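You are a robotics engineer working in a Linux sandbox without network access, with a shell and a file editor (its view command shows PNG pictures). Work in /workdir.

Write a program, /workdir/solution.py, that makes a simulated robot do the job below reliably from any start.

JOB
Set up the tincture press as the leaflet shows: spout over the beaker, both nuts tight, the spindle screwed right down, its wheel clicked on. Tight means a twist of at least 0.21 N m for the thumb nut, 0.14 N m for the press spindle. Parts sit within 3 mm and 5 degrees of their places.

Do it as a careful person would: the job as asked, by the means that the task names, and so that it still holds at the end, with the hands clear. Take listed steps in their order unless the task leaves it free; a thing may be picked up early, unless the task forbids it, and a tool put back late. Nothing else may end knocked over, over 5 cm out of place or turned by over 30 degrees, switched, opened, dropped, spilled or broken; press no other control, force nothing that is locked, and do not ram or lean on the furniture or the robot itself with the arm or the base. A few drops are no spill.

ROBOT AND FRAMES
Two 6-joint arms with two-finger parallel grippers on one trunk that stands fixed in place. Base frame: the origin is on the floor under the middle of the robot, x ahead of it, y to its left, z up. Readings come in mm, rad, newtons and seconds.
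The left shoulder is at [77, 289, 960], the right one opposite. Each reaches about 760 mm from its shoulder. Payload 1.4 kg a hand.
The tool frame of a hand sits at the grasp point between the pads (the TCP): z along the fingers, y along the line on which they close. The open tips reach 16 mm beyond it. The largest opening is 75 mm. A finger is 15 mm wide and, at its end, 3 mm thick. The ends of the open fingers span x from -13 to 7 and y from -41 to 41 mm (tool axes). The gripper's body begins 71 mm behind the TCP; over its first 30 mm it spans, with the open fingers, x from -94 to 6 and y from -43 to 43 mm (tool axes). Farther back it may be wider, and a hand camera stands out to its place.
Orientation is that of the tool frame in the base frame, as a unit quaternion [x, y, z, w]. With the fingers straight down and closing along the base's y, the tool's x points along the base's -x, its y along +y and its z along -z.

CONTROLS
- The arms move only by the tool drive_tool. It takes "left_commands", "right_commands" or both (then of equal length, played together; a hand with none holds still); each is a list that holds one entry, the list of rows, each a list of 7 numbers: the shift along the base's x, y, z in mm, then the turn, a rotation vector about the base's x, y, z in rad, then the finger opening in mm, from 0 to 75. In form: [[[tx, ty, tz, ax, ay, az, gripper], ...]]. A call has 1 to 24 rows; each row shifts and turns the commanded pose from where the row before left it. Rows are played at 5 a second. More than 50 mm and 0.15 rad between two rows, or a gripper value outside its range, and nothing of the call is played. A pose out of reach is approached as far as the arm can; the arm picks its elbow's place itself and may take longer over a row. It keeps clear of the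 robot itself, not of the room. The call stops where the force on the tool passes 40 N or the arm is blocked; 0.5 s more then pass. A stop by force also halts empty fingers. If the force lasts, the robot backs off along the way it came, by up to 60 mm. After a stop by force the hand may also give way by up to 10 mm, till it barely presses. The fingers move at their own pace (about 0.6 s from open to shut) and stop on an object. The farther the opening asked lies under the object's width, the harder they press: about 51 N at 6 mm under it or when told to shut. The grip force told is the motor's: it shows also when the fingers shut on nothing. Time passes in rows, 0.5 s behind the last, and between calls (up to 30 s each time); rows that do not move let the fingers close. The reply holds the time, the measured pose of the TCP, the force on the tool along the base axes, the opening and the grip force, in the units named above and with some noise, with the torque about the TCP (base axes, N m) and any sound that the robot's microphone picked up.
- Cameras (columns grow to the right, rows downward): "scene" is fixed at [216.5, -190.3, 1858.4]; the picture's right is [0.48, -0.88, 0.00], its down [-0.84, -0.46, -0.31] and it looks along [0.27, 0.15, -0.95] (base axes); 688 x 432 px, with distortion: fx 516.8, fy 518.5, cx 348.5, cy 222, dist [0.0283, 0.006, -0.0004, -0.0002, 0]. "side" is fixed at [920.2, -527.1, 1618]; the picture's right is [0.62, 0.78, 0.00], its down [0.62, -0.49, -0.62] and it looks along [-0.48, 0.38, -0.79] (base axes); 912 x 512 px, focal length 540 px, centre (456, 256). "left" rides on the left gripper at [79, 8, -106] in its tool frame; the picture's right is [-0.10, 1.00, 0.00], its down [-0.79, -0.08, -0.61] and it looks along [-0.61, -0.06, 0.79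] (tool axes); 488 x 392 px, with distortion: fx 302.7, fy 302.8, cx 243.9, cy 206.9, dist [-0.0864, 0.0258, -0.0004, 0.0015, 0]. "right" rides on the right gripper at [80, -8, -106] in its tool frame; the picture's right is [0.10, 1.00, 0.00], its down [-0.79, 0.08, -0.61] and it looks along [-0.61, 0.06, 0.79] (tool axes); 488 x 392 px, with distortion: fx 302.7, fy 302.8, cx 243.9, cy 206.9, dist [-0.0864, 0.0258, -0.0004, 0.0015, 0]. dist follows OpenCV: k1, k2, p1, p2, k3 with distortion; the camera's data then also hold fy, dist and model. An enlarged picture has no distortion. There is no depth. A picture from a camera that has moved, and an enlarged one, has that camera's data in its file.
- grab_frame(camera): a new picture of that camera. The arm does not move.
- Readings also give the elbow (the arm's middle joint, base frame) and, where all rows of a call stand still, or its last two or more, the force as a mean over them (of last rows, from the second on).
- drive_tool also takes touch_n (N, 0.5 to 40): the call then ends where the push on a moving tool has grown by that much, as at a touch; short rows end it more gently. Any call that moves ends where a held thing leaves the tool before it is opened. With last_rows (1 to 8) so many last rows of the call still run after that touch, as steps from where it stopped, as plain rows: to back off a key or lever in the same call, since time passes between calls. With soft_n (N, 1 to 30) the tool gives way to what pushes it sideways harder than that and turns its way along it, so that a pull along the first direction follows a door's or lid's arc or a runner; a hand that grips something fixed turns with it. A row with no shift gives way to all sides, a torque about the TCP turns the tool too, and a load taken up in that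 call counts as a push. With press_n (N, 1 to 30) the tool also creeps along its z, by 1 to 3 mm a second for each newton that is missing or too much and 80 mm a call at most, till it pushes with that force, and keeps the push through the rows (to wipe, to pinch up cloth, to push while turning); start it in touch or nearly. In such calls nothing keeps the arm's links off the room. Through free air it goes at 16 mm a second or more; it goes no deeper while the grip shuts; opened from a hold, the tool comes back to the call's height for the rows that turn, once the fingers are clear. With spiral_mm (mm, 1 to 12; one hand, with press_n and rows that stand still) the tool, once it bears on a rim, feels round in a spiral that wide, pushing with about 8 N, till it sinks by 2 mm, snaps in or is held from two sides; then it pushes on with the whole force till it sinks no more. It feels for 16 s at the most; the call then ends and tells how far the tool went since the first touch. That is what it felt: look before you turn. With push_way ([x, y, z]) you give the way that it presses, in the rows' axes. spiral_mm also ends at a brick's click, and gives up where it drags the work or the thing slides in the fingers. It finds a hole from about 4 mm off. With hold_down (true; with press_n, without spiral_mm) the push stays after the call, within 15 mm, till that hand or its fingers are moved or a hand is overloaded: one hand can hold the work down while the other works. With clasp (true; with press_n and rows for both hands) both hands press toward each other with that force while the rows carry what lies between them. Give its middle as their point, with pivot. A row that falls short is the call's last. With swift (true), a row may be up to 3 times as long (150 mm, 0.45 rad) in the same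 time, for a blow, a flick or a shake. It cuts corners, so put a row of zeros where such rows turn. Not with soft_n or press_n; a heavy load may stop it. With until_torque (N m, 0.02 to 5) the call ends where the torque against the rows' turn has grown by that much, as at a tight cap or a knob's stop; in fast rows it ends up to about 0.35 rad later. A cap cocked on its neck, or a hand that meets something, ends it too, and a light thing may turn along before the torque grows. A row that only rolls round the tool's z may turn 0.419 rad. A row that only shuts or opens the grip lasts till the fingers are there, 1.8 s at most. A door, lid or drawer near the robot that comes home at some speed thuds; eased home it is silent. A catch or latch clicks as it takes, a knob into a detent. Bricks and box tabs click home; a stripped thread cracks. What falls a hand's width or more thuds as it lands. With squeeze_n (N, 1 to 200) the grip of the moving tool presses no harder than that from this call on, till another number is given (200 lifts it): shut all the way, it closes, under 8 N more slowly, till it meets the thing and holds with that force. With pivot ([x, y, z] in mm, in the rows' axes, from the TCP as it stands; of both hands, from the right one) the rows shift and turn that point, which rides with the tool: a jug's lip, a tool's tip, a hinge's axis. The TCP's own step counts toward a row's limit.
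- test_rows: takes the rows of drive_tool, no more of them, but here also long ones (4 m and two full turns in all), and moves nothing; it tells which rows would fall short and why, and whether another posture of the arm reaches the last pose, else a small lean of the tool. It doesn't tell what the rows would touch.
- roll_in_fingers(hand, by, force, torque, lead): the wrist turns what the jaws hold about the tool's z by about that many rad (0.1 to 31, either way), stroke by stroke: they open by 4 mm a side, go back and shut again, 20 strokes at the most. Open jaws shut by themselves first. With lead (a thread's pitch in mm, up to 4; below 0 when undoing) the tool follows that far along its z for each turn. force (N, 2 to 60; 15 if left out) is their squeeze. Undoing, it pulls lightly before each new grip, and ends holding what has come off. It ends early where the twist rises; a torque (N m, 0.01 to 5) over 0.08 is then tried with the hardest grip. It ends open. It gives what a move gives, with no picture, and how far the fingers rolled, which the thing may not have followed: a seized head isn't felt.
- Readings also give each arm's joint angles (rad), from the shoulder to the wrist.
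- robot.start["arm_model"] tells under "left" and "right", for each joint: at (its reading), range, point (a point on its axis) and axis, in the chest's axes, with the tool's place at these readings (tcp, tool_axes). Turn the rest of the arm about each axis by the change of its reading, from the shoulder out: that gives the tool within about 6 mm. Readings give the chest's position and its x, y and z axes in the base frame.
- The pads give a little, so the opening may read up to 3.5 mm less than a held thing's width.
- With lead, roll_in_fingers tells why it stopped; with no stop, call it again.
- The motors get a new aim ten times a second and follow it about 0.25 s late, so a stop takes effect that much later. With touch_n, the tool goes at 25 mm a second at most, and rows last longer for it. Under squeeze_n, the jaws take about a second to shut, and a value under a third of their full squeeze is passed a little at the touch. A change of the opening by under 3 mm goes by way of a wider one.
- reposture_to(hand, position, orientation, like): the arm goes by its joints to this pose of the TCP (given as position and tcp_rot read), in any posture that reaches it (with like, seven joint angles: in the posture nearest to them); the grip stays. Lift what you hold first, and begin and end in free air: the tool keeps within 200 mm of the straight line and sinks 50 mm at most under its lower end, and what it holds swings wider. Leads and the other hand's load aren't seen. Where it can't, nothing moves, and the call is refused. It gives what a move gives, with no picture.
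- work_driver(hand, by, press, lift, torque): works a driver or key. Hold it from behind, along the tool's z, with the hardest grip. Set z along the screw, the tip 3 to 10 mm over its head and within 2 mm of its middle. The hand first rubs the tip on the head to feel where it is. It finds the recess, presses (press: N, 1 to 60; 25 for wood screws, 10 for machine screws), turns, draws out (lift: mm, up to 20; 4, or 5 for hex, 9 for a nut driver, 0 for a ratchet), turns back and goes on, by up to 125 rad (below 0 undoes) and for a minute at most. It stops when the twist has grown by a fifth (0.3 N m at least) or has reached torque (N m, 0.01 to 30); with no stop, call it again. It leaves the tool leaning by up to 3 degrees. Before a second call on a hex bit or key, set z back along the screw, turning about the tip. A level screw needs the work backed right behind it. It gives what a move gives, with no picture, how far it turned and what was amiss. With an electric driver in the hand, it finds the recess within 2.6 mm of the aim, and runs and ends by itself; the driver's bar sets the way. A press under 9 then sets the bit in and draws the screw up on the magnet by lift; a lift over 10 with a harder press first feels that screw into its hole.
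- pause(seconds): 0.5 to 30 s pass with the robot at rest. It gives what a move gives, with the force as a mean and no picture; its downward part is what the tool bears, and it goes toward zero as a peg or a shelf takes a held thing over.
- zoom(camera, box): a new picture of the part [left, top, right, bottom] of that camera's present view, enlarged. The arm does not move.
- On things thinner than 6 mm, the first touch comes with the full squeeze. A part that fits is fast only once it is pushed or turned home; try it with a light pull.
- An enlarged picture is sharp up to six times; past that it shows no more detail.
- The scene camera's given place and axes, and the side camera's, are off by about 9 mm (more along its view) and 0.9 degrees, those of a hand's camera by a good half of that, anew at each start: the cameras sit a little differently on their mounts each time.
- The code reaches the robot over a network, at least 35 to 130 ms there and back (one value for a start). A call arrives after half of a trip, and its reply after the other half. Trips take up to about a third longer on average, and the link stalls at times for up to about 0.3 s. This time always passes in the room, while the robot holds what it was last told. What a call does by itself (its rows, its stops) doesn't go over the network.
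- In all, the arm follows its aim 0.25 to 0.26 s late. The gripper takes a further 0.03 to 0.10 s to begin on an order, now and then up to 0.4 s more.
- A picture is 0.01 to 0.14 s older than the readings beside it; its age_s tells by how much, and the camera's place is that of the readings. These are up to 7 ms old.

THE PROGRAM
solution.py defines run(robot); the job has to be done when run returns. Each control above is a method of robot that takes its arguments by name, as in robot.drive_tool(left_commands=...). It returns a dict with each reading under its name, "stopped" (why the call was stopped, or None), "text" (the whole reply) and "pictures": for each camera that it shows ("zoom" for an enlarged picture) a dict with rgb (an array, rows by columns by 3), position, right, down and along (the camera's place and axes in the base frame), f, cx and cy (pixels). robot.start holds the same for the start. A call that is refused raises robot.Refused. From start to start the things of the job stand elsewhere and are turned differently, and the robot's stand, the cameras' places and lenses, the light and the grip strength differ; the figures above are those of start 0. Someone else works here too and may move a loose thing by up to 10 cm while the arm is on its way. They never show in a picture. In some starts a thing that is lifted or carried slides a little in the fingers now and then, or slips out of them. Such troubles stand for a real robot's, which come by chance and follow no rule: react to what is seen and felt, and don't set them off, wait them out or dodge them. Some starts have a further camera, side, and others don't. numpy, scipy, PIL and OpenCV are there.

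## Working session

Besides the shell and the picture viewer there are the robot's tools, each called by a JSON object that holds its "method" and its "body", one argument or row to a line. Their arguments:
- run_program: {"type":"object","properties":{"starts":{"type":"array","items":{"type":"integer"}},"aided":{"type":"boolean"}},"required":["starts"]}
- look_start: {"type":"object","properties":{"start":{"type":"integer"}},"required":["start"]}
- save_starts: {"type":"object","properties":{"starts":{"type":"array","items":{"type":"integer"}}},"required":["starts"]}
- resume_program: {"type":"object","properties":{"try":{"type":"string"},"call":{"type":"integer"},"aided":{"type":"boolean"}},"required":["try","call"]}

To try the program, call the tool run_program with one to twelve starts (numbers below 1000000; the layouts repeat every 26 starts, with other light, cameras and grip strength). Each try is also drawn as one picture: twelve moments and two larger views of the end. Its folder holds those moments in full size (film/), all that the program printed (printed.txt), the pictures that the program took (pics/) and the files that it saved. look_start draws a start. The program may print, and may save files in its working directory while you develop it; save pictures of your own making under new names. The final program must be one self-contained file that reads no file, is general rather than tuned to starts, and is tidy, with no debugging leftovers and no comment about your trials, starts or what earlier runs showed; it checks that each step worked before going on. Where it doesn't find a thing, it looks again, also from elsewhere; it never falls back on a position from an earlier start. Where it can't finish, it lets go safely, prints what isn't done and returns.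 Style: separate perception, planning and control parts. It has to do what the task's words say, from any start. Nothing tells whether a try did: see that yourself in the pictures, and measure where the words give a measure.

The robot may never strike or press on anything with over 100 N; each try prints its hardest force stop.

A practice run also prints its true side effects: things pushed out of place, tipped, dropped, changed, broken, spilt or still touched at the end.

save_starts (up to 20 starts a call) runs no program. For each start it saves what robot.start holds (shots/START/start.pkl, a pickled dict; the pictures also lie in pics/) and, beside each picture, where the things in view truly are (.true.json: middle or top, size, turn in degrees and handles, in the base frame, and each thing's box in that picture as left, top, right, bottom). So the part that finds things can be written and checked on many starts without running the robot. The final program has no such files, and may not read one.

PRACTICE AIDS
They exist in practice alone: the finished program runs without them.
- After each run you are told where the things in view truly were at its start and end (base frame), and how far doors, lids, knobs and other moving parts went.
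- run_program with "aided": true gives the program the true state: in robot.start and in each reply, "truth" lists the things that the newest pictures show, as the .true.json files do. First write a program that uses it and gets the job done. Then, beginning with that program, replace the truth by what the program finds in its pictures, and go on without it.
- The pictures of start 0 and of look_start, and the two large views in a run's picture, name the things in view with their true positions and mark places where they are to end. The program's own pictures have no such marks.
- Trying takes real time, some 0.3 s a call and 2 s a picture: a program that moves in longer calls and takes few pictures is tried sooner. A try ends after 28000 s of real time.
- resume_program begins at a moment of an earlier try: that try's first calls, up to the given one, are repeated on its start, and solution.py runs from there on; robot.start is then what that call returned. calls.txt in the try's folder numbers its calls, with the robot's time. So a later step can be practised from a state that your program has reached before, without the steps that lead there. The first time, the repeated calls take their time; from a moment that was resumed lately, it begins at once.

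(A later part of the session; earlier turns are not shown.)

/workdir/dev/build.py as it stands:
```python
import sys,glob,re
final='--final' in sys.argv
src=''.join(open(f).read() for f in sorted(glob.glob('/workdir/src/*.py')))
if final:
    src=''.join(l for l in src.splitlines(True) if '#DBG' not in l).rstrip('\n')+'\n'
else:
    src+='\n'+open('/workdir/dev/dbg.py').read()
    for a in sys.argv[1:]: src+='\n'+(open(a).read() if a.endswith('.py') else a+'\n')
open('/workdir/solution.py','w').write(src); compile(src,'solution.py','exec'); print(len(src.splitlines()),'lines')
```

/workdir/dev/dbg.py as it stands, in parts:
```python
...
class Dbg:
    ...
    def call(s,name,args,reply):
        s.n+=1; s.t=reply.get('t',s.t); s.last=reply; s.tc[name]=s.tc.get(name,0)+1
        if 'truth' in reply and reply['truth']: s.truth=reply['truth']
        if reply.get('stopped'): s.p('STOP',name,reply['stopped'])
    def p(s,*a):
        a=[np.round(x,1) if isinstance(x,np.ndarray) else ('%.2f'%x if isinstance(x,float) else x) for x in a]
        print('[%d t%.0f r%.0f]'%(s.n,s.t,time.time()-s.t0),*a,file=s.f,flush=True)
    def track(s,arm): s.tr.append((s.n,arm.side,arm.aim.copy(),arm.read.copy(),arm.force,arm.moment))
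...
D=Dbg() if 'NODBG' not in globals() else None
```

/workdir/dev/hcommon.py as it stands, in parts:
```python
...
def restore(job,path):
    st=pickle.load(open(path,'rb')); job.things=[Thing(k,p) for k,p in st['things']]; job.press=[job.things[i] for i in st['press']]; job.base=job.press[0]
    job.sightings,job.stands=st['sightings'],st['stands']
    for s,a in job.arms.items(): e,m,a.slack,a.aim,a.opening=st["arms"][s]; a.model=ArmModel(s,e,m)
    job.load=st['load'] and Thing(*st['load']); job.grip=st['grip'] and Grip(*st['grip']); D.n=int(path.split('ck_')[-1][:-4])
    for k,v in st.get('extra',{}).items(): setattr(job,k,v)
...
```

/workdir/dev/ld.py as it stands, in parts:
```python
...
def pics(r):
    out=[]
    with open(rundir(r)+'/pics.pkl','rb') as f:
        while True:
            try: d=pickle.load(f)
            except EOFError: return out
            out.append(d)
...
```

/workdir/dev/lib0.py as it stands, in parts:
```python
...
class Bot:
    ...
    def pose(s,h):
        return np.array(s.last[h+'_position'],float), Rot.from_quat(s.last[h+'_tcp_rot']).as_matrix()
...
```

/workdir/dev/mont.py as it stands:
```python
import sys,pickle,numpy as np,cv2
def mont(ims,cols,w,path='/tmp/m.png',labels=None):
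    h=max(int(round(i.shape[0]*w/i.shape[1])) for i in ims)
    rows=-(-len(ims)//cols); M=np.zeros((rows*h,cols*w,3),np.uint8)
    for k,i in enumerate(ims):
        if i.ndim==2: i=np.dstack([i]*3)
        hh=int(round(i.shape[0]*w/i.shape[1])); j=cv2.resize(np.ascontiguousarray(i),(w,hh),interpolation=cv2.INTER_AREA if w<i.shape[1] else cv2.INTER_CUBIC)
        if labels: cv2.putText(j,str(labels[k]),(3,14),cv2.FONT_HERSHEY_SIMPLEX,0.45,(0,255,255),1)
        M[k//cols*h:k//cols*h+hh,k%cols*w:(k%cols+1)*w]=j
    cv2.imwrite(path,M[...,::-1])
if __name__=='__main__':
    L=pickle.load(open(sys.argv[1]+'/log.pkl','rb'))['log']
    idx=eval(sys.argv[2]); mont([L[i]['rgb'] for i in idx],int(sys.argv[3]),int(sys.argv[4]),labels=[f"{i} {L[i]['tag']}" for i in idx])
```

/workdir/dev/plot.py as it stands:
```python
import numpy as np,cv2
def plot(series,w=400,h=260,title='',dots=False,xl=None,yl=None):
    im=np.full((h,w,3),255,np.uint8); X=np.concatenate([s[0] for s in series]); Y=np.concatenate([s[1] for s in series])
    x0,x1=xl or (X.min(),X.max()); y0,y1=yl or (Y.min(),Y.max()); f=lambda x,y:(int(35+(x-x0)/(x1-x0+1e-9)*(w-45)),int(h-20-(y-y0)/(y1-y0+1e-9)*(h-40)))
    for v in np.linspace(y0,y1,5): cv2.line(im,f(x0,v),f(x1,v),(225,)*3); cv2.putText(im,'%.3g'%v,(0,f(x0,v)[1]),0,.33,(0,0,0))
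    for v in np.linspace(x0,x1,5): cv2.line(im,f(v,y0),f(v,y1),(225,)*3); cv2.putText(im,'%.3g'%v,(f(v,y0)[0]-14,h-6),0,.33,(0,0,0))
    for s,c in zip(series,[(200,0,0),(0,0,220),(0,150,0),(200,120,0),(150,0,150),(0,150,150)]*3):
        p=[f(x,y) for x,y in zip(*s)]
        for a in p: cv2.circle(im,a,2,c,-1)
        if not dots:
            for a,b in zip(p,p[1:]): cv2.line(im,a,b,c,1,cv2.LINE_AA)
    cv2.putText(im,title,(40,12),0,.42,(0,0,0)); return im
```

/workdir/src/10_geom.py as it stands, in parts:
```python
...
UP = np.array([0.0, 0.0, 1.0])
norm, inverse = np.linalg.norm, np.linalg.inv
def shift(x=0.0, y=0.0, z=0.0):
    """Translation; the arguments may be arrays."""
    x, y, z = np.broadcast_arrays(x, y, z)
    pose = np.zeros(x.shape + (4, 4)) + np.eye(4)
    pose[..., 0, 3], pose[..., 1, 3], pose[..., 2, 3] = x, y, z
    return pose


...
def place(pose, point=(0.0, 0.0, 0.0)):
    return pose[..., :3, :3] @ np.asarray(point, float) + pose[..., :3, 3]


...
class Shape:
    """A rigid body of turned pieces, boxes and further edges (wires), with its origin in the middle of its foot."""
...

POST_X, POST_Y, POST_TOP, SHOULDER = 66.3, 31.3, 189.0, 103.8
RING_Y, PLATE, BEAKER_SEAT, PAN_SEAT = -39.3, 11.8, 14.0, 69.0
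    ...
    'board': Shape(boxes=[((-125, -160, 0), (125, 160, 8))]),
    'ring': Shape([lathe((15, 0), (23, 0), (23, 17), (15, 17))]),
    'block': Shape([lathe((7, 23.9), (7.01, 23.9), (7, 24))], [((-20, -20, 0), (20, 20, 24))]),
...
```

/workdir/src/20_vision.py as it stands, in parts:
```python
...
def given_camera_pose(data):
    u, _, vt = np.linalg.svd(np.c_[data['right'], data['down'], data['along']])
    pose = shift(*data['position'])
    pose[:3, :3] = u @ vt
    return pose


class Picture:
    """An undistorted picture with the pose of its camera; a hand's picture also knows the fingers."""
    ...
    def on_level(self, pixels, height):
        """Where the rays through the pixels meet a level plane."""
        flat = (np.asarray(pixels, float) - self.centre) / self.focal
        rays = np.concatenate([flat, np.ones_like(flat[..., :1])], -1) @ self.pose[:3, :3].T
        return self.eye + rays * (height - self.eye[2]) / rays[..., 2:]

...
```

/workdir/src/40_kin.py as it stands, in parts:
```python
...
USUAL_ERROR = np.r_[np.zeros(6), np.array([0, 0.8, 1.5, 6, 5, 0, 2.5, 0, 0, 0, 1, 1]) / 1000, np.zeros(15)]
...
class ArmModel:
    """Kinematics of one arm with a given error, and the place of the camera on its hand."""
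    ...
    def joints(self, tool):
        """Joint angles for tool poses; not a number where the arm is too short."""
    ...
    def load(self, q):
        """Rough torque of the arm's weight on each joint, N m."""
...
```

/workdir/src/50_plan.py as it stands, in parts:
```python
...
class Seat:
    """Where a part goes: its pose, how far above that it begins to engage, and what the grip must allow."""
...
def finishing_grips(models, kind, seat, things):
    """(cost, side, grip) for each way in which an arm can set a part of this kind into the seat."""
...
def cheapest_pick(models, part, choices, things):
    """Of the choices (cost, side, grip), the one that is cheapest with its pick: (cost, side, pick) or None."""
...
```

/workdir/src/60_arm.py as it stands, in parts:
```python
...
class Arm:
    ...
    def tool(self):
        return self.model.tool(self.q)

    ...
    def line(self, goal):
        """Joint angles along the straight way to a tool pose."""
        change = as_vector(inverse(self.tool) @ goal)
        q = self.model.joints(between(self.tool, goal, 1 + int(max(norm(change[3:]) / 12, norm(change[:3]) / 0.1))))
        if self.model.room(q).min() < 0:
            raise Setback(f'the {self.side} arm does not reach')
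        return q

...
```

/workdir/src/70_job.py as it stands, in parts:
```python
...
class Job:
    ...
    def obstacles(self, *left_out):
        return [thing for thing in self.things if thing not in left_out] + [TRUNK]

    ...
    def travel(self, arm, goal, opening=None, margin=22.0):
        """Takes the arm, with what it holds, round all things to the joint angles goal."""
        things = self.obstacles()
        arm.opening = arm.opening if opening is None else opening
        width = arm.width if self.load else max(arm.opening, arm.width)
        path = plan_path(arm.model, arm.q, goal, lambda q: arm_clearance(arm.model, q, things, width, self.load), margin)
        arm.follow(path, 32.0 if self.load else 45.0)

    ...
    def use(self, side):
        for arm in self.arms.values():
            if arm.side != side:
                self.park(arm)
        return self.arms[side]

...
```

```bash
cd /workdir && cat > dev/lg.sh <<'E'
#!/bin/bash
# compact log: settle lines folded
f=$(ls -d /workdir/runs/$1* | tail -1)/log.txt
awk '{ if ($0 ~ /settle/) { s = s " " $NF } else { if (s!="") print "      settle" s; s=""; print } } END { if (s!="") print "      settle" s }' $f | sed -E 's/ +/ /g; s/\[ /[/g; s/ r[0-9]+\]/]/' | cut -c1-${2:-230}
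E
chmod +x dev/lg.sh; dev/lg.sh 016_start1 330 | grep -v " sight "
```

```text
[5 t7] mount right 0.93 [-2. -5.1 -5. 1.9 -4.2 -2.7]
[21 t45] cal right [0.4, 6.8, -17.2, 50.3, 45.9, -31.0, 0.0, 0.7, 2.5, 7.7, 6.1, 0.0, 2.2, 0.0, 0.0, 0.0, 1.1, 1.2, 1.0, -3.8, 0.0, -0.2, -0.1, 0.2, -4.2, -7.8, 0.0, 0.3, 0.1, -0.6, 0.5, 0.1, -0.1] [307. 37.2 740. ] -83.74
[26 t54] mount left 0.96 [1.3 -0.4 4.9 -1.9 6.9 7.3]
[43 t100] cal left [-3.6, 13.0, -3.8, 20.1, -29.0, 0.0, 0.0, 0.9, 1.1, 4.7, 5.8, 0.0, 2.6, 0.0, 0.0, 0.0, 1.1, 1.1, -1.7, 0.3, 0.0, 0.8, -0.1, -0.7, 3.6, -20.0, 0.0, 0.3, -0.6, -0.4, 0.4, -0.2, 0.3] [307.1 37.6 740. ] -83.82
[43 t100] CHECKPOINT cal 43
[43 t100] take beaker left cost 1.01 tilt 12.00 open 62 back [0. 0. 45.]
[46 t111] inspect beaker 0.84 shift [-7.1 -4. 0.5] at [352.9 194. 748.5] lean 0.03 #14
 settle 0.21
[48 t115] width 42.20 44
[50 t116] load 0.76 [-0.5 -2.9 0.1 -1.7 -0. -2.4] w 42.20 #15
[50 t116] bring 3.10
[53 t128] load 0.80 [-1.7 0.2 -0.4 0. 0. -0. ] w 42.20 #16
[54 t128] seat 0.57 drift [-7. -2.7 -1.1 0.2 -0.7 -0.5] off [4. -2.3 0.1 0.2 -2.5 16.1] #17 #18
 settle 0.64 0.42
[57 t131] load 0.83 [2. 0.6 0.4 0. -0. -0. ] w 42.20 #19
[58 t131] seat 0.54 drift [-7. 0.7 -2.6 -0.3 -0.8 -0.1] off [7.1 -6.7 12.6 0.7 -0.2 7.7] #20 #21
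 settle 0.80 0.85 0.81 0.79 0.79
[65 t138] descent -3 [5.2 -6.7 3.9 0.7 0.9 0.3] [-1.3 1.5 3.1]
[69 t142] TRUE ([275.0, 37.0, 775.0], [754.0, 796.0], 'yaw', -128.0, 'tilt', 0) want [268.1 33.4 775. ]
[69 t142] CHECKPOINT beaker 69
[69 t142] take strainer left cost 1.65 tilt 0.00 open 65 back [0. 0. 45.]
[71 t144] inspect strainer 0.70 shift [-10.1 -3.4 0.3] at [282.9 -102.4 740.3] lean 0.87 #24
 settle 1.79 3.54 3.68 0.89
[76 t152] width 44.90 47
[78 t154] load 0.58 [4.6 4.3 0.1 -1. -0. -0.4] w 44.90 #25
[78 t154] bring 4.93
[80 t156] load 0.57 [-1.5 4.4 -0. 0. -0. 0.1] w 44.90 #26
[81 t156] seat 0.52 drift [1.3 -2.8 4.2 0.1 0.8 0.6] off [-2.2 1.4 -5.5 0.3 -0.9 25.9] #27 #28
 settle 1.16 0.55
[84 t159] load 0.58 [2.4 -0. 0. 0. 0. -0. ] w 44.90 #29
[85 t159] seat 0.54 drift [1.5 -2.3 2. -0. 0.8 0.4] off [-5.7 -2.1 -0.6 0.3 -0.4 19.1] #30 #31
 settle 0.59
[87 t161] descent 8.60 [-1.3 -1.1 1.4 0.1 -0.4 7.9] [-0.7 0.8 1.4]
[88 t162] descent -3 [-5. -0.1 1.5 -0.3 -1.1 0.5] [-1.4 2. 5. ]
[92 t165] TRUE ([274.0, 38.0, 793.0], [782.0, 805.0], 'yaw', -158.0, 'tilt', 0) want [268.1 33.4 792.9]
[92 t165] CHECKPOINT strainer 92
[92 t165] take pan left cost 2.33 tilt 0.00 open 36.60 back [0. 0. 45.]
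[94 t172] inspect pan 0.58 shift [-6.7 -4.9 -1. ] at [501.7 82.7 739. ] lean 0.76 #34
 settle 2.71 2.62 2.70 2.42 2.03
[101 t182] width 18.50 18.60
[103 t183] load 0.43 [9.6 11.9 8.2 -2.3 0. 1. ] w 18.50 #35
[103 t183] bring 2.16
[105 t188] load 0.42 [-1.3 21.5 -0.1 0.2 -0.1 -0.4] w 18.50 #36
[106 t188] seat 0.53 drift [-0.7 -0.2 2.2 0.1 -0.5 -0.5] off [-20.8 -4.7 2.3 -0.6 1.3 18.6] #37 #38
 settle 1.96 2.37 1.66 1.56 1.55
[113 t194] load 0.40 [2.3 -0.4 -3.6 0.1 0. -0.1] w 18.50 #39
[114 t194] seat 0.51 drift [7.9 -0.6 1. 0.4 0.1 0.3] off [-11.8 1.1 -5.7 -1.7 -1.4 9.5] #40 #41
 settle 2.35 2.41 2.41 2.28 2.28
[121 t202] descent -3 [-6.1 1.6 -2.1 -0.5 0.3 1. ] [2.2 -0.8 5.3]
[125 t205] TRUE ([333.0, 45.0, 822.0], [810.0, 833.0], 'yaw', -83.0, 'tilt', 0) want [326. 39.6 820.5]
[125 t205] CHECKPOINT pan 125
[125 t205] take basket left cost 0.68 tilt 0.00 open 75.00 back [0. 0. 45.]
[127 t211] inspect basket 0.67 shift [-3.9 -0.5 -1. ] at [296.1 410.5 747. ] lean 0.43 #44
 settle 1.63 0.99
[130 t216] width 57.20 58
[132 t217] load 0.60 [1.1 -4. 0.4 -1.5 -0.1 -0.5] w 57.20 #45
[132 t217] bring 2.24
[135 t225] load 0.52 [-2.4 -3.5 0.1 0.2 0. -0.4] w 57.20 #46
[136 t225] seat 0.50 drift [0.9 1.4 0.2 -0.6 -0.7 0.8] off [1.7 -10.9 2. 1.2 1.2 24.5] #47 #48
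 settle 1.11 1.14 1.01 0.91 1.23
[143 t232] load 0.56 [1.2 -1. 0.1 0.1 -0. -0.2] w 57.20 #49
[144 t232] seat 0.50 drift [0.6 1.5 1.5 -0.9 -1.4 1.6] off [5.7 -1.4 33.5 1.1 0.8 15.7] #50 #51
 settle 1.71 1.19 1.43 1.62 1.03
[151 t239] descent 8 [1.5 -1.1 -1.3 -0.3 -0.1 6.1] [0.3 -1.7 0.5]
[152 t240] descent -3 [-2.5 -1.6 -1.2 -0.4 -0.8 -1. ] [0.4 -1.2 3.8]
[156 t243] TRUE ([344.0, 48.0, 848.0], [820.0, 876.0], 'yaw', -144.0, 'tilt', 0) want [338.3 41. 846. ]
[156 t243] CHECKPOINT basket 156
[156 t243] take pouch left cost 5.69 tilt 45.00 open 64 back [0. 0. 45.]
[159 t251] inspect pouch 0.64 shift [-4.7 -4. 1. ] at [656.3 267. 741. ] lean 1.86 #54
[162 t262] inspect pouch 0.59 shift [-4.4 4. -0.5] at [651.9 271. 740.5] lean 10.70 #55
[165 t273] inspect pouch 0.56 shift [9.2 -4.7 1.7] at [661.1 266.3 742.3] lean 9.70 #56
 settle 28.91 31.43 30.27 29.46 29.50
[176 t311] width 60.40 46
[178 t312] load 0.06 [22.3 -32. 22.2 0.2 -0.9 -0.7] w 57.10 #57
[178 t312] bring 20.45
[180 t318] load 0.07 [9.4 20.1 5.1 -1.2 -0.9 0.2] w 0.10 #58
[181 t318] seat 0.42 drift [2.7 -5.9 0.1 1.2 0.2 -0.7] off [-17.3 1. 9.5 0.1 0.2 43.2] #59 #60
 settle 1.65 1.36 0.59
[185 t322] load 0.12 [-2. 7.4 -3.6 -3.3 0.2 -0.2] w 0.10 #61
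[186 t322] seat 0.48 drift [1.1 -4.5 0.4 1.1 -0.4 -0.2] off [-6.1 -1. 3. 0.2 2.3 31. ] #62 #63
 settle 2.53 2.04 1.62 1.00 1.36
[193 t330] descent 24 [-3.2 -0.2 -1.7 -0.7 -0.7 26.6] [0. -3.3 0.8]
[194 t331] descent -3 [-3.3 -1.9 2.1 0.3 -0.4 -1.5] [1.1 -2. 2. ]
[198 t335] TRUE ([651.0, 253.0, 764.0], [735.0, 792.0], 'yaw', 101.0, 'tilt', 90) want [338.3 40.9 842. ]
[198 t335] CHECKPOINT pouch 198
[198 t335] take ram left cost 1.36 tilt 0.00 open 39.60 back [0. 0. 45.]
[200 t341] inspect ram 0.76 shift [-5.6 -3.5 0.8] at [434.4 224.5 748.8] lean 0.32 #66
 settle 0.49
[202 t346] width 20.90 21.60
[204 t347] load 0.63 [-14.6 -23.4 0. -1.1 -0.1 -0.9] w 20.90 #67
[204 t347] bring 3.06
[206 t351] load 0.65 [11.7 9.5 -0.1 0.1 0.1 -0.5] w 20.90 #68
[207 t351] seat 0.48 drift [1.2 0.1 -2.2 -0. -0.9 -0.4] off [0.5 -17.1 2.7 0.2 1. 23.2] #69 #70
 settle 0.46
[209 t353] load 0.65 [2.8 -0. -0.1 -0. 0. 0. ] w 20.90 #71
[210 t353] seat 0.49 drift [1. -1.1 -3.7 -0.6 -0.7 0. ] off [-0.2 -4.4 3.8 0.2 -0.1 13.4] #72 #73
 settle 0.36
[212 t355] descent -3 [-4.7 -4.9 3.2 0.7 -1.7 -1.9] [-1.5 1.1 1.9]
[216 t359] TRUE ([344.0, 47.0, 837.0], [820.0, 854.0], 'yaw', -159.0, 'tilt', 0) want [338.2 41. 881. ]
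[216 t359] CHECKPOINT ram 216
[218 t366] take sleeve right cost 0.71 tilt 15.00 open 37.80 back [0. 0. 45.]
[221 t373] inspect sleeve 0.74 shift [-9.3 -10.6 0.1] at [515.7 -310.6 748.1] lean 0.52 #76
 settle 0.71
[223 t377] width 18.30 19.80
[225 t378] load 0.65 [0.8 1.6 -0.1 -1.6 -0. -2.2] w 18.30 #77
[225 t378] bring 3.18
[227 t382] load 0.67 [-2.5 2.1 0.4 -0.4 0.1 0.5] w 18.30 #78
[228 t382] seat 0.43 drift [0.1 -1.1 1.9 0.3 0.6 0.3] off [7.6 3.1 -2.3 -0.7 0.3 95.3] #79 #80
 settle 1.49 0.73 0.64 0.58
[233 t387] load 0.66 [-0.7 0.9 0.2 -0. 0. -0. ] w 18.30 #81
[234 t387] seat 0.43 drift [-4.7 -3. 8.2 0.5 0.6 1.4] off [8.1 -1.8 -18.3 -0.1 0.1 87.8] #82 #83
 settle 0.88 0.63 0.68 0.67 0.67
[241 t394] descent 79.20 [-5.6 -2.8 0.6 0.4 -0.9 80.7] [3.1 3.7 2.2]
[242 t398] descent -3 [-4.3 -2.6 -4.4 0.9 -1.2 -1.5] [1.5 0.5 4.3]
[246 t401] TRUE ([352.0, -19.0, 873.0], [844.0, 902.0], 'yaw', 108.0, 'tilt', 0) want [345.4 -25. 872.8]
[246 t401] CHECKPOINT sleeve 246
[246 t401] take sleeve right cost 0.89 tilt 30.00 open 37.80 back [0. 0. 45.]
[248 t406] inspect sleeve 0.77 shift [-11.3 -11. 2.3] at [442.7 -448. 742.3] lean 0.57 #86
 settle 2.83 0.53
[251 t411] width 17.90 19.80
[253 t412] load 0.78 [2. 13.9 -1.1 0.4 -0.1 -1.7] w 17.90 #87
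[253 t412] bring 3.20
[255 t418] load 0.76 [0.4 -3.1 -0.5 0.1 0.2 -0.3] w 17.90 #88
[256 t418] seat 0.57 drift [-2.2 -0.8 0.9 -0.6 0. 0.4] off [4.9 -5.3 -3.5 2. -1.3 95.1] #89 #90
 settle 2.16 0.66 0.89 0.64 0.58
[262 t423] load 0.76 [0.7 0.5 -0.5 -0.1 0.1 0. ] w 17.90 #91
[263 t423] seat 0.65 drift [-2.9 -1.6 -0.8 0.3 0.2 -0.7] off [5.8 4.9 16.3 -0.7 -0.5 88.9] #92 #93
 settle 0.96 1.98 1.22 0.92 0.63
[270 t430] descent 79.20 [-3.2 6.2 -2.9 0.2 -0.9 80.1] [-0.5 -0.1 1.5]
[271 t434] descent -3 [-0.6 6.5 1. -1. 0.1 0.1] [1.8 2.2 6.2]
[275 t437] TRUE ([336.0, 112.0, 873.0], [844.0, 902.0], 'yaw', -146.0, 'tilt', 0) want [331.1 106.9 872.8]
[275 t437] CHECKPOINT sleeve 275
[275 t437] take bar right cost 4.05 tilt 15.00 open 48 back [0. 0. 45.]
[277 t440] inspect bar 0.67 shift [-16.3 -17.6 0.1] at [451.7 -129.6 740.1] lean 0.60 #96
[279 t443] inspect bar 0.75 shift [1.8 0.2 0.3] at [453.4 -129.5 740.4] lean 0.18 #97
 settle 13.41 13.02 14.48 13.70 13.16
[286 t452] width 25.30 30
[288 t453] load 0.27 [27.6 -65.2 37.6 2. -1.9 5.7] w 25.30 #98
[288 t453] bring 3.09
[290 t459] load 0.42 [20.3 -17.5 1. 3.1 0.5 1. ] w 25.30 #99
[291 t459] seat 0.57 drift [-3.9 -0.1 5.8 2.9 1.5 0.1] off [-2.4 25.4 -30. -18.3 -1.6 32.5] #100 #101
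 settle 18.40 17.66 18.05 17.30 17.11
[298 t466] load 0.41 [5.3 71.1 -8.6 0.4 0.4 1.4] w 25.30 #102
[299 t466] seat 0.57 drift [-1.3 -0.8 5.1 4.3 0.9 0.3] off [12.1 142.4 -7.1 -20.2 3.1 24.9] #103 #104
 settle 20.96 19.83 19.88 19.90 19.81
[306 t474] descent 21.20 [19.7 62.2 -10.8 -18.9 4.2 22.2] [5.4 1.3 3.3]
[307 t476] descent -3 [-9.3 36.4 -15.3 -18.9 3.8 20.2] [-1.6 -6.4 7.4]
[311 t479] TRUE ([290.0, -144.0, 761.0], [740.0, 783.0], 'yaw', -123.0, 'tilt', 87) want [338.3 41. 912.3]
[311 t479] CHECKPOINT bar 311
```

```bash
cd /workdir && cat > /tmp/a.py <<'E'
exec(open('/workdir/dev/ld.py').read().split("if __name__")[0])
tr=pickle.load(open('runs/016_start1/track.pkl','rb'))
for n,side,aim,read,f,mo in tr:
    if 93<=n<=100 or 156<=n<=168 or 177<=n<=180 or 270<=n<=282:
        m=ArmModel(side,0*USUAL_ERROR); print(n,side[0],'aim',aim.round(2),'a-r',((aim-read)*1e3).round(0),'xyz',(place(m.tool(aim))-place(m.tool(read))).round(1),f)
E
python3 /tmp/a.py; sed -n 157,168p runs/016_start1/calls.txt; ls runs/016_start1
```

```text
93 l aim [0.46 1.   1.03 1.09 1.59 0.85] a-r [-8. 15.  0. -6.  0.  4.] xyz [ 1.   3.4 -7. ] [ 2.8 -2.1  0.1]
95 l aim [0.48 1.06 1.11 0.97 1.58 0.85] a-r [ 6. 23. -2. -4. -9.  4.] xyz [-4.6 -2.5 -9.4] [ 0.5 -0.6  3.2]
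96 l aim [0.48 1.04 1.13 0.95 1.57 0.85] a-r [ 3. -1. -1. -4. -7.  2.] xyz [ 0.2 -2.7  0.5] [ 4.7 -2.9 -1.4]
97 l aim [0.48 1.04 1.12 0.96 1.57 0.83] a-r [  1.  -1. -16.   1.  -5.  -8.] xyz [ 3.7 -3.   3.8] [-1.4  0.9 -1.5]
98 l aim [0.48 1.04 1.11 0.96 1.58 0.85] a-r [  1.   1. -17.   9.  -0.  11.] xyz [ 3.  -2.2  3.5] [-1.9  0.7 -0.6]
99 l aim [0.47 1.04 1.12 0.96 1.58 0.84] a-r [  0.  -1. -13.   3.  -0.   0.] xyz [ 3.2 -1.9  3.3] [-6.8  2.4 -1.1]
100 l aim [0.47 1.04 1.11 0.97 1.58 0.85] a-r [-2.  0. -5. -1.  0.  7.] xyz [ 2.3 -0.5  0.9] [-5.   2.2 -0.7]
157 l aim [-0.07  1.18  0.72  1.    0.95  1.56] a-r [ -4.  16.   1. -19. -12.  13.] xyz [ 2.2  0.8 -6.3] [-14.8  -2.4  -0.2]
158 l aim [-0.21  1.3   0.69  0.87  0.84  1.94] a-r [ -5.   8.  15. -15. -10.   9.] xyz [-1.4  1.6 -6.7] [6.3 1.8 0.4]
160 l aim [ 0.14  1.21  0.7   0.94  1.83 -0.59] a-r [  5.  -0.  20. -20.   9.  -9.] xyz [-0.4 -1.1 -4.3] [-5.7  1.1  0.6]
161 l aim [ 0.32  1.23  0.84  0.78  2.34 -1.93] a-r [ 6. -4. 14. -6. 10. -4.] xyz [-1.8 -2.3 -0.6] [ 2.5 -0.5 -0.6]
163 l aim [-0.04  1.23  0.61  1.1   1.47  0.56] a-r [ -2. -13.  48. -30.  -5.  11.] xyz [-2.1 -0.3 -5.5] [-14.   -1.6  -0.3]
164 l aim [-0.22  1.27  0.65  1.05  1.01  1.87] a-r [-3. -3. 11. -5. -9.  9.] xyz [-0.5  0.6 -0.3] [5.2 0.5 1.2]
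166 l aim [-0.09  1.22  0.75  0.92  1.33  1.  ] a-r [ 14.   2.  11.  13.   6. -15.] xyz [-7.1 -7.1 -5.5] [11.3  3.6  0.6]
167 l aim [0.03 1.19 0.85 0.79 1.63 0.13] a-r [  2.  16.  18. -29.  29.   2.] xyz [ -1.3   3.6 -12.2] [2.7 0.6 3.6]
168 l aim [ 0.15  1.16  0.95  0.66  1.93 -0.73] a-r [  4.   0.  12. -11.   8.  -3.] xyz [-0.9 -1.  -2.2] [-5.1  1.4  0.5]
177 l aim [ 0.31  1.13  1.09  0.48  2.35 -1.92] a-r [  0. -16.   4.   2.  24.   6.] xyz [-0.1  2.4 10.5] [-0.8  1.1  0. ]
179 l aim [ 1.18  0.57  1.64  1.12  2.39 -1.24] a-r [ 5. 13. 11. -9. 10.  0.] xyz [-1.2  0.4 -5.4] [-0.4  0.7  2.1]
270 r aim [0.99 0.51 1.26 0.8  1.56 0.13] a-r [ 1. 20. -3.  3.  4.  1.] xyz [ 0.5  0.1 -8.7] [-0.5 -0.1  1.5]
271 r aim [0.99 0.54 1.54 0.49 1.56 0.11] a-r [-1. 18.  9. -7. -0. -4.] xyz [ -0.5  -2.1 -10.9] [1.8 2.2 6.2]
272 r aim [0.99 0.52 1.53 0.49 1.56 0.12] a-r [-3.  0.  2. -2. -2. -2.] xyz [ 0.8 -0.7 -0.6] [-0.9 -2.3  0.1]
274 r aim [0.99 0.49 1.42 0.63 1.56 0.12] a-r [  1. -17. -13.  14.  -0.   2.] xyz [-0.1  0.6 11.3] [-1.5 -2.9 -3.5]
276 r aim [0.43 0.75 1.51 0.61 1.64 0.49] a-r [-22.   9.  13.  12.  16.  12.] xyz [ -2.2 -14.5  -7.8] [-3.5  2.1  1.2]
278 r aim [0.41 0.66 1.63 0.57 1.64 0.45] a-r [-17. -17.  11.   8.  15.  -3.] xyz [  1.2 -10.6   3.8] [ 5.2  4.6 -0.5]
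280 r aim [0.41 0.77 1.68 0.42 1.63 0.45] a-r [-16.  35.  17. -10.  17.   3.] xyz [ -5.7 -13.3 -18.6] [0.  2.2 7.7]
281 r aim [0.42 0.77 1.67 0.44 1.66 0.46] a-r [-7. 37.  3.  8. 30.  9.] xyz [ -6.1 -11.3 -16.9] [-3.1 -0.4  4.7]
282 r aim [0.41 0.73 1.72 0.37 1.64 0.46] a-r [-17.  24.  18. -12.   8.   2.] xyz [ -4.2 -11.5 -14.2] [2.8 4.4 7.3]
157 249.4 s drive_tool
158 251.4 s drive_tool
159 251.5 s zoom
160 258.0 s drive_tool
161 262.2 s drive_tool
162 262.3 s zoom
163 268.9 s drive_tool
164 273.1 s drive_tool
165 273.2 s zoom
166 279.9 s drive_tool
167 285.3 s drive_tool
168 290.7 s drive_tool
calls.txt
ck_125.pkl
ck_156.pkl
ck_198.pkl
ck_216.pkl
ck_246.pkl
ck_275.pkl
ck_311.pkl
ck_43.pkl
ck_69.pkl
ck_92.pkl
film
film.png
log.txt
pics
pics.pkl
printed.txt
solution.py
track.pkl
```

```bash
cd /workdir && grep settle runs/016_start1/log.txt | sed -n '52,56p' | cut -c1-150; cat > dev/h4.py <<'E'
def run(robot):
  try:
    job=Job(robot); restore(job,'/workdir/runs/016_start1/ck_275.pkl'); D.verbose=True
    B=lambda x,y,z: job.base.pose@shift(x,y,z)
    part=[t for t in job.things if t.kind=='bar'][0]; seat=Seat(B(0,POST_Y,161.8),27.2)
    things=job.obstacles(part); c,side,pick=cheapest_pick(job.models,part,finishing_grips(job.models,'bar',seat,things),things); arm=job.use(side)
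    job.travel(arm, arm.model.joints(shift(*pick.back) @ part.pose @ pick.tool), pick.opening)
    D.p(D.last['text']); D.p(list(D.last)); D.p(D.args); D.p(((arm.aim-arm.read)*1e3))
  except Exception: D.p(traceback.format_exc())
E
sed -i "s/s.n+=1; s.t=reply/s.n+=1; s.args=args; s.t=reply/" dev/dbg.py; python3 dev/build.py dev/hcommon.py dev/h4.py; grep -n "^\[1[67][0-9] .*settle" runs/016_start1/log.txt | cut -c1-150
```

```text
[187 t324 r497]    settle [-20.2   8.2  -1.3   1.5  -1.3   0.3] 2.04
[188 t325 r499]    settle [-7.8 15.4 -0.9 -0.   1.5  0.7] 1.62
[189 t326 r500]    settle [-13.3  14.1  -5.    0.8  -0.3  -0. ] 1.00
[190 t327 r501]    settle [-22.1   8.7   2.4   1.   -0.8  -0.1] 1.36
[201 t344 r536]    settle [ 1.2  0.1 -1.2 -0.  -0.  -0.5] 0.49
1363 lines
116:[170 t300 r448]    settle [ 10.2  49.2   3.  -11.1   3.8 -27.7] 28.91
117:[171 t300 r449]    settle [ 14.8  96.9  26.  -13.4   5.2 -29.7] 31.43
118:[172 t302 r451]    settle [ 17.7  89.9  20.8 -12.8   5.  -28.6] 30.27
119:[173 t303 r452]    settle [ 17.8  88.9  20.  -12.8   5.  -27.8] 29.46
120:[174 t304 r453]    settle [ 19.6  82.   16.  -12.6   5.  -27.9] 29.50
```

{"method": "resume_program", "body": {
  "try": "016_start1",
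  "call": 275,
  "aided": true
}}

```text
start 1: the program ran to its end; ended at 433 s after 0 calls; force stops 0; side effects: none; picture: runs/017_start1/film.png
truly, at the start (base frame, mm): press base middle [314.0, 43.0, 834.0], turned -83.0 degrees; porcelain beaker middle [360.0, 198.0, 769.0], turned -25.0 degrees; little strainer middle [293.0, -99.0, 751.0], turned -165.0 degrees; drip pan middle [497.0, 83.0, 751.0], turned -68.0 degrees; punched basket middle [300.0, 411.0, 776.0], turned -38.0 degrees; herb pouch middle [661.0, 271.0, 762.0], turned 147.0 degrees; wooden ram middle [440.0, 228.0, 765.0], turned -147.0 degrees; spacer sleeve middle [525.0, -300.0, 777.0], turned 72.0 degrees; spacer sleeve middle [454.0, -437.0, 769.0], turned 147.0 degrees; cross bar middle [468.0, -112.0, 750.0], turned -2.0 degrees; thumb nut middle [266.0, -217.0, 756.0], turned -41.0 degrees; thumb nut middle [368.0, -283.0, 756.0], turned 99.0 degrees; press spindle middle [547.0, -416.0, 781.0], turned 165.0 degrees; hand wheel middle [257.0, -351.0, 760.0], turned -80.0 degrees; screw parts board middle [411.0, -290.0, 756.0], turned -91.0 degrees; basket parts board middle [421.0, 321.0, 752.0], turned -90.0 degrees
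truly, at the end (base frame, mm): press base middle [314.0, 43.0, 834.0], turned -83.0 degrees; porcelain beaker middle [275.0, 38.0, 775.0], turned -129.0 degrees; little strainer middle [274.0, 41.0, 793.0], turned -160.0 degrees; drip pan middle [332.0, 46.0, 822.0], turned -83.0 degrees; punched basket middle [344.0, 48.0, 848.0], turned -147.0 degrees; herb pouch middle [650.0, 242.0, 764.0], turned 106.0 degrees; wooden ram middle [343.0, 48.0, 837.0], turned -159.0 degrees; spacer sleeve middle [352.0, -19.0, 873.0], turned 108.0 degrees; spacer sleeve middle [337.0, 112.0, 873.0], turned -144.0 degrees; cross bar middle [467.0, -113.0, 750.0], turned -2.0 degrees; thumb nut middle [266.0, -217.0, 756.0], turned -41.0 degrees; thumb nut middle [368.0, -283.0, 756.0], turned 99.0 degrees; press spindle middle [546.0, -416.0, 781.0], turned 165.0 degrees; hand wheel middle [257.0, -351.0, 760.0], turned -80.0 degrees; basket parts board middle [421.0, 321.0, 752.0], turned -90.0 degrees; tincture press leaflet middle [621.0, -142.0, 886.0], turned -36.0 degrees
```

```bash
cd /workdir && cat runs/017_start1/log.txt | cut -c1-600 | tail -20; ls runs/017_start1 runs/017_start1/film; ls shots/1/pics
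```

```text
[0 t0 r467] Traceback (most recent call last):
  File "solution.py", line 1357, in run
    job=Job(robot); restore(job,'/workdir/runs/016_start1/ck_275.pkl'); D.verbose=True
  File "solution.py", line 1103, in __init__
    self.rig = Rig(robot)
               ~~~^^^^^^^
  File "solution.py", line 924, in __init__
    self.arms = {side: Arm(self, side, robot.start) for side in ('left', 'right')}
                       ~~~^^^^^^^^^^^^^^^^^^^^^^^^^
  File "solution.py", line 957, in __init__
    self.model.mount = inverse(self.nominal.tool(self.read)) @ given_camera_pose(start['pictures'][side])
                                                                                 ~~~~~~~~~~~~~~~~~^^^^^^
KeyError: 'left'

runs/017_start1:
calls.txt
film
film.png
log.txt
pics
printed.txt
solution.py

runs/017_start1/film:
00_0s.png
01_17s.png
02_51s.png
03_78s.png
04_108s.png
05_141s.png
06_171s.png
07_212s.png
08_251s.png
09_300s.png
10_382s.png
11_433s.png
000_left.json
000_left.png
000_left.true.json
000_right.json
000_right.png
000_right.true.json
000_scene.json
000_scene.png
000_scene.true.json
000_side.json
000_side.png
000_side.true.json
```

View /workdir/runs/016_start1/film.png

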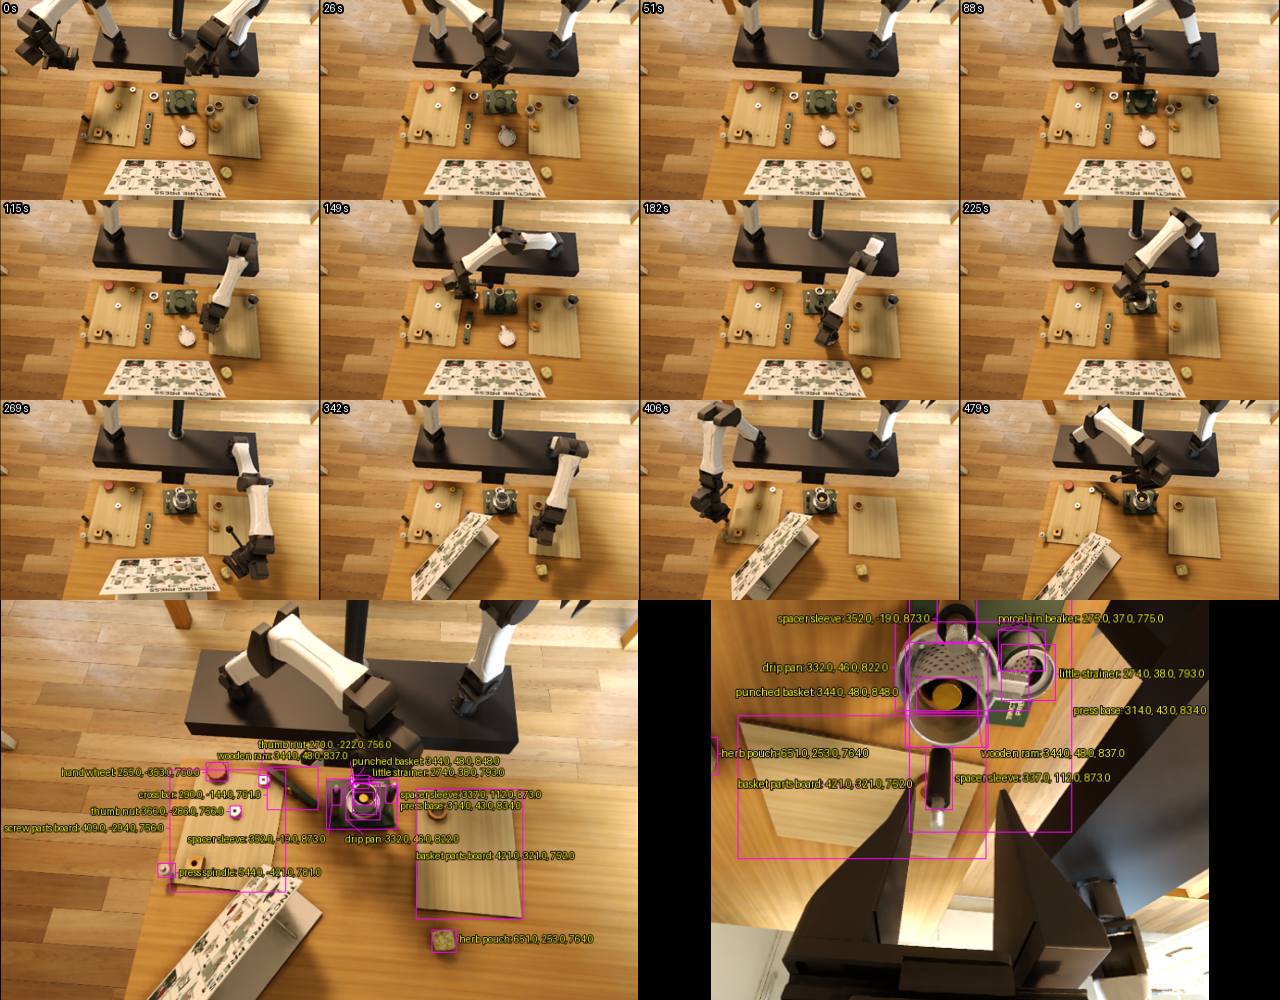

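```bash
cd /workdir && cat > /tmp/a.py <<'E'
exec(open('/workdir/dev/ld.py').read().split("if __name__")[0])
for d in pics('016_start1'):
    t=[t for t in (d['truth'] or []) if 'leaf' in t['name']]
    if t: print(d['n'],t[0]); break
for f in sorted(glob.glob('shots/*/pics/*.true.json')):
    for t in json.load(open(f))['things']:
        if 'leaf' in t['name']: print(f,t)
ims=[]
for s in (0,1,2,3,4,5):
    st=pickle.load(open(f'shots/{s}/start.pkl','rb')); print(s,list(st['pictures']))
st=pickle.load(open('shots/0/start.pkl','rb'))
a=cv2.resize(st['pictures']['side']['rgb'][200:512,490:810],None,fx=2.5,fy=2.5,interpolation=cv2.INTER_CUBIC)
b=st['pictures']['scene']['rgb']; b=cv2.resize(b[:312,100:420],None,fx=2.5,fy=2.5,interpolation=cv2.INTER_CUBIC)
cv2.imwrite('/tmp/m.png',np.hstack([a,b])[...,::-1])
E
python3 /tmp/a.py | cut -c1-400
```

```text
7 {'name': 'tincture press leaflet', 'centre': [721.0, -8.0, 873.0], 'size': [420.0, 193.0, 265.0], 'yaw': -87.0, 'tilt': 0, 'foot_top_z': [740.0, 1005.0]}
shots/10/pics/000_left.true.json {'name': 'tincture press leaflet', 'centre': [573.0, 582.0, 873.0], 'size': [420.0, 193.0, 265.0], 'yaw': -46.0, 'tilt': 0, 'foot_top_z': [740.0, 1005.0], 'box': [272, 80, 506, 421]}
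shots/10/pics/000_right.true.json {'name': 'tincture press leaflet', 'centre': [573.0, 582.0, 873.0], 'size': [420.0, 193.0, 265.0], 'yaw': -46.0, 'tilt': 0, 'foot_top_z': [740.0, 1005.0]}
shots/10/pics/000_scene.true.json {'name': 'tincture press leaflet', 'centre': [573.0, 582.0, 873.0], 'size': [420.0, 193.0, 265.0], 'yaw': -46.0, 'tilt': 0, 'foot_top_z': [740.0, 1005.0], 'box': [193, 13, 354, 196]}
shots/10/pics/000_side.true.json {'name': 'tincture press leaflet', 'centre': [573.0, 582.0, 873.0], 'size': [420.0, 193.0, 265.0], 'yaw': -46.0, 'tilt': 0, 'foot_top_z': [740.0, 1005.0], 'box': [488, 82, 678, 295]}
0 ['scene', 'right', 'left', 'side']
1 ['scene', 'right', 'left', 'side']
2 ['scene', 'right', 'left', 'side']
3 ['scene', 'right', 'left', 'side']
4 ['scene', 'right', 'left', 'side']
5 ['scene', 'right', 'left', 'side']
```

View /tmp/m.png

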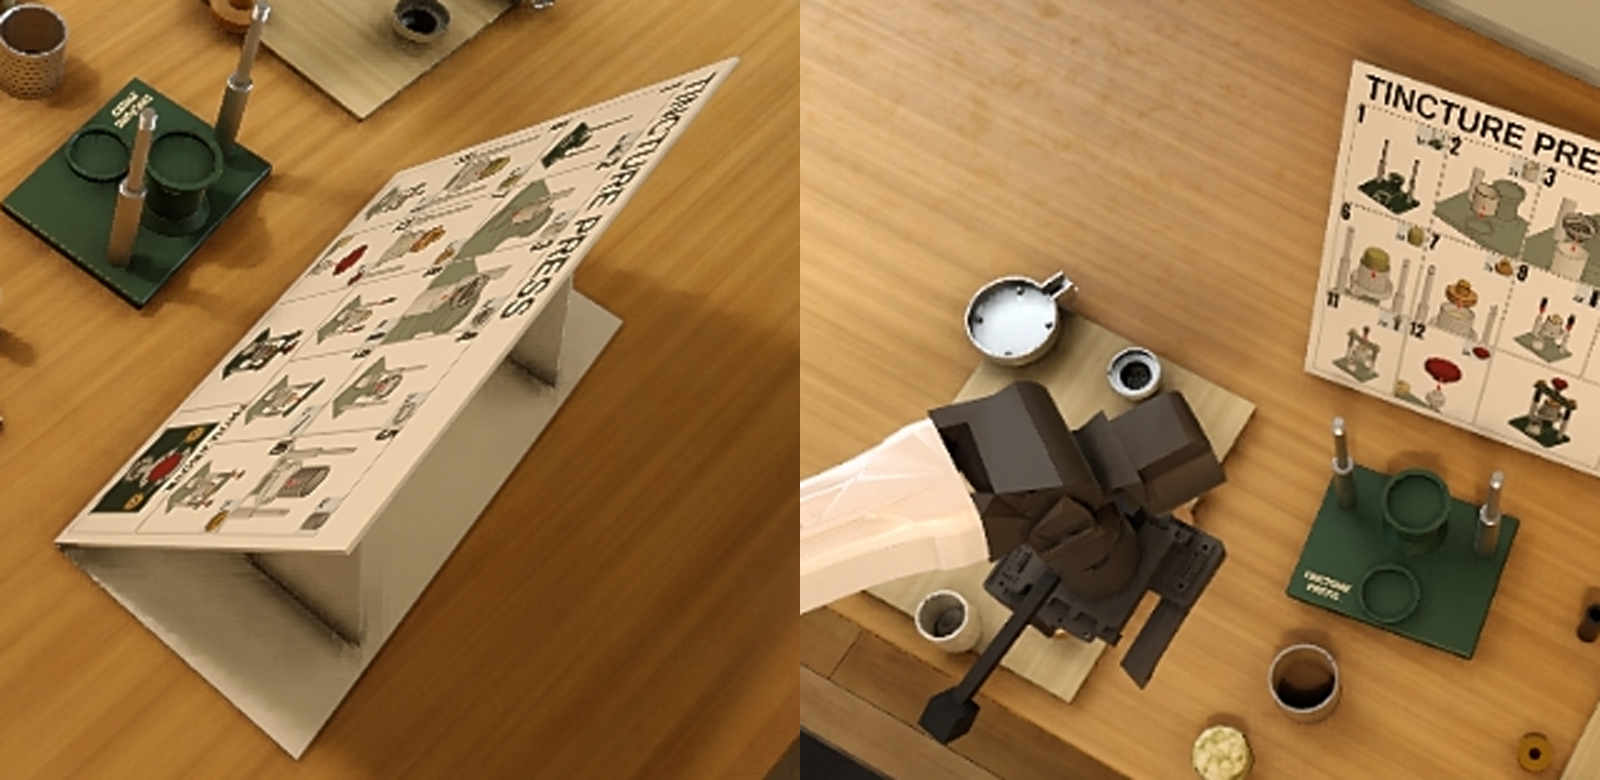

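```bash
cd /workdir && cat > /tmp/a.py <<'E'
exec(open('/workdir/dev/ld.py').read().split("if __name__")[0])
st=pickle.load(open('shots/0/start.pkl','rb')); d=st['pictures']['side']; w=Picture(d['rgb'],d['f'],(d['cx'],d['cy']),given_camera_pose(d))
f=lambda p,z: w.on_level((np.array(p)+.5)/2.5-.5+[490,200],z)
foot=np.array([f(p,743) for p in [(55,545),(297,758),(621,320),(395,172)]]); top=np.array([f(p,1005) for p in [(350,553),(738,58)]])
c=foot.mean(0); u=foot[0]-foot[3]; u/=norm(u); v=np.cross(UP,u)
print(c,np.degrees(np.arctan2(u[1],u[0])),np.c_[(foot-c)@u,(foot-c)@v],np.c_[(top-c)@u,(top-c)@v])
E
python3 /tmp/a.py
```

```text
[779.75 -18.12 743.  ] -82.2338705902649 [[ 212.08  -96.49]
 [ 213.     94.85]
 [-210.45   98.13]
 [-214.62  -96.49]] [[ 213.74   55.27]
 [-211.55   58.15]]
```

```bash
cd /workdir && python3 - <<'E'
p='/workdir/src/10_geom.py'; s=open(p).read()
s=s.replace('''POST_X, POST_Y, POST_TOP''','''class Easel(Shape):
    """A sheet that leans back over a foot plate; the room under it counts as filled."""

    def __init__(self, width, depth, height, top):
        x, y = width / 2, depth / 2
        super().__init__(wires=[[(-x, -y, 3), (x, -y, 3), (x, top, height), (-x, top, height), (-x, -y, 3)]])
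        self.hull = Shape(boxes=[((-x, -y, 0), (x, y, height))])
        self.foot, self.normal = np.array([0, -y, 5]), np.array([0, -height, top + y]) / np.hypot(height, top + y)
        self.middle, self.radius = self.hull.middle, self.hull.radius

    def distance(self, points):
        return np.maximum(self.hull.distance(points), (points - self.foot) @ self.normal)


POST_X, POST_Y, POST_TOP''',1)
s=s.replace("    'ring': Shape(","    'leaflet': Easel(420, 193, 265, 56),\n    'ring': Shape(")
open(p,'w').write(s)
E
cat > /tmp/a.py <<'E'
exec(open('/workdir/dev/ld.py').read().split("if __name__")[0])
from plot import *
import inspect as I
tr=[t for t in pickle.load(open('runs/016_start1/track.pkl','rb')) if t[0]<276 and not 160<=t[0]<=178]
R=[]
for side in('left','right'):
    T=[t for t in tr if t[1]==side]; m=ArmModel(side,0*USUAL_ERROR)
    for a,b in zip(T,T[1:]):
        R.append(np.r_[b[3]-a[3],b[2]-b[3],m.load(b[3]),b[2]-a[3],a[2]-a[3]])
R=np.array(R); d,lag,ld,push,old=[R[:,i:i+6] for i in range(0,30,6)]
W,H=400,300; im=np.full((2*H,3*W,3),255,np.uint8)
for j in range(6):
    o=np.array([j%3*W+W//2,j//3*H+H//2])
    cv2.line(im,(o[0]-190,o[1]),(o[0]+190,o[1]),(200,200,200)); cv2.line(im,(o[0],o[1]-140),(o[0],o[1]+140),(200,200,200))
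    for k in range(-4,5): cv2.line(im,(o[0]+k*40,o[1]-3),(o[0]+k*40,o[1]+3),(0,0,0)); cv2.line(im,(o[0]-3,o[1]+k*40),(o[0]+3,o[1]+k*40),(0,0,0))
    for p,dd,l in zip(push[:,j],d[:,j],ld[:,j]):
        if abs(p)<.045: cv2.circle(im,(int(o[0]+p*4000),int(o[1]-dd*4000)),2,(0,0,255) if abs(l)>np.median(abs(ld[:,j])) else (255,0,0),-1)
    big=abs(push[:,j])>.03
    for sg in(1,-1):
        k=big&(np.sign(push[:,j])==sg); print(j,sg,k.sum(),'lag %.1f sd %.1f'%(lag[k,j].mean()*1e3,lag[k,j].std()*1e3),'corr load %.2f'%np.corrcoef(lag[k,j],ld[k,j]+1e-9*np.random.rand(k.sum()))[0,1],end=' | ')
    print('load',np.percentile(ld[:,j],[5,50,95]))
cv2.imwrite('/tmp/m.png',im)
E
python3 /tmp/a.py
```

```text
0 1 22 lag 5.6 sd 3.9 corr load 0.19 | 0 -1 19 lag -4.8 sd 5.2 corr load 0.13 | load [0. 0. 0.]
1 1 36 lag 13.0 sd 6.3 corr load 0.58 | 1 -1 30 lag -8.0 sd 9.9 corr load 0.04 | load [ 2.96  7.5  10.21]
2 1 34 lag 7.5 sd 6.7 corr load 0.03 | 2 -1 37 lag -8.9 sd 8.7 corr load 0.14 | load [3.38 4.13 4.94]
3 1 32 lag 4.2 sd 7.6 corr load 0.08 | 3 -1 43 lag -8.2 sd 7.4 corr load 0.09 | load [-0.2   0.05  0.76]
4 1 17 lag 7.2 sd 3.9 corr load -0.44 | 4 -1 13 lag -7.9 sd 4.4 corr load -0.01 | load [-0.31 -0.01  0.05]
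5 1 23 lag 7.0 sd 5.7 corr load -0.08 | 5 -1 24 lag -5.3 sd 4.9 corr load 0.47 | load [0. 0. 0.]
```

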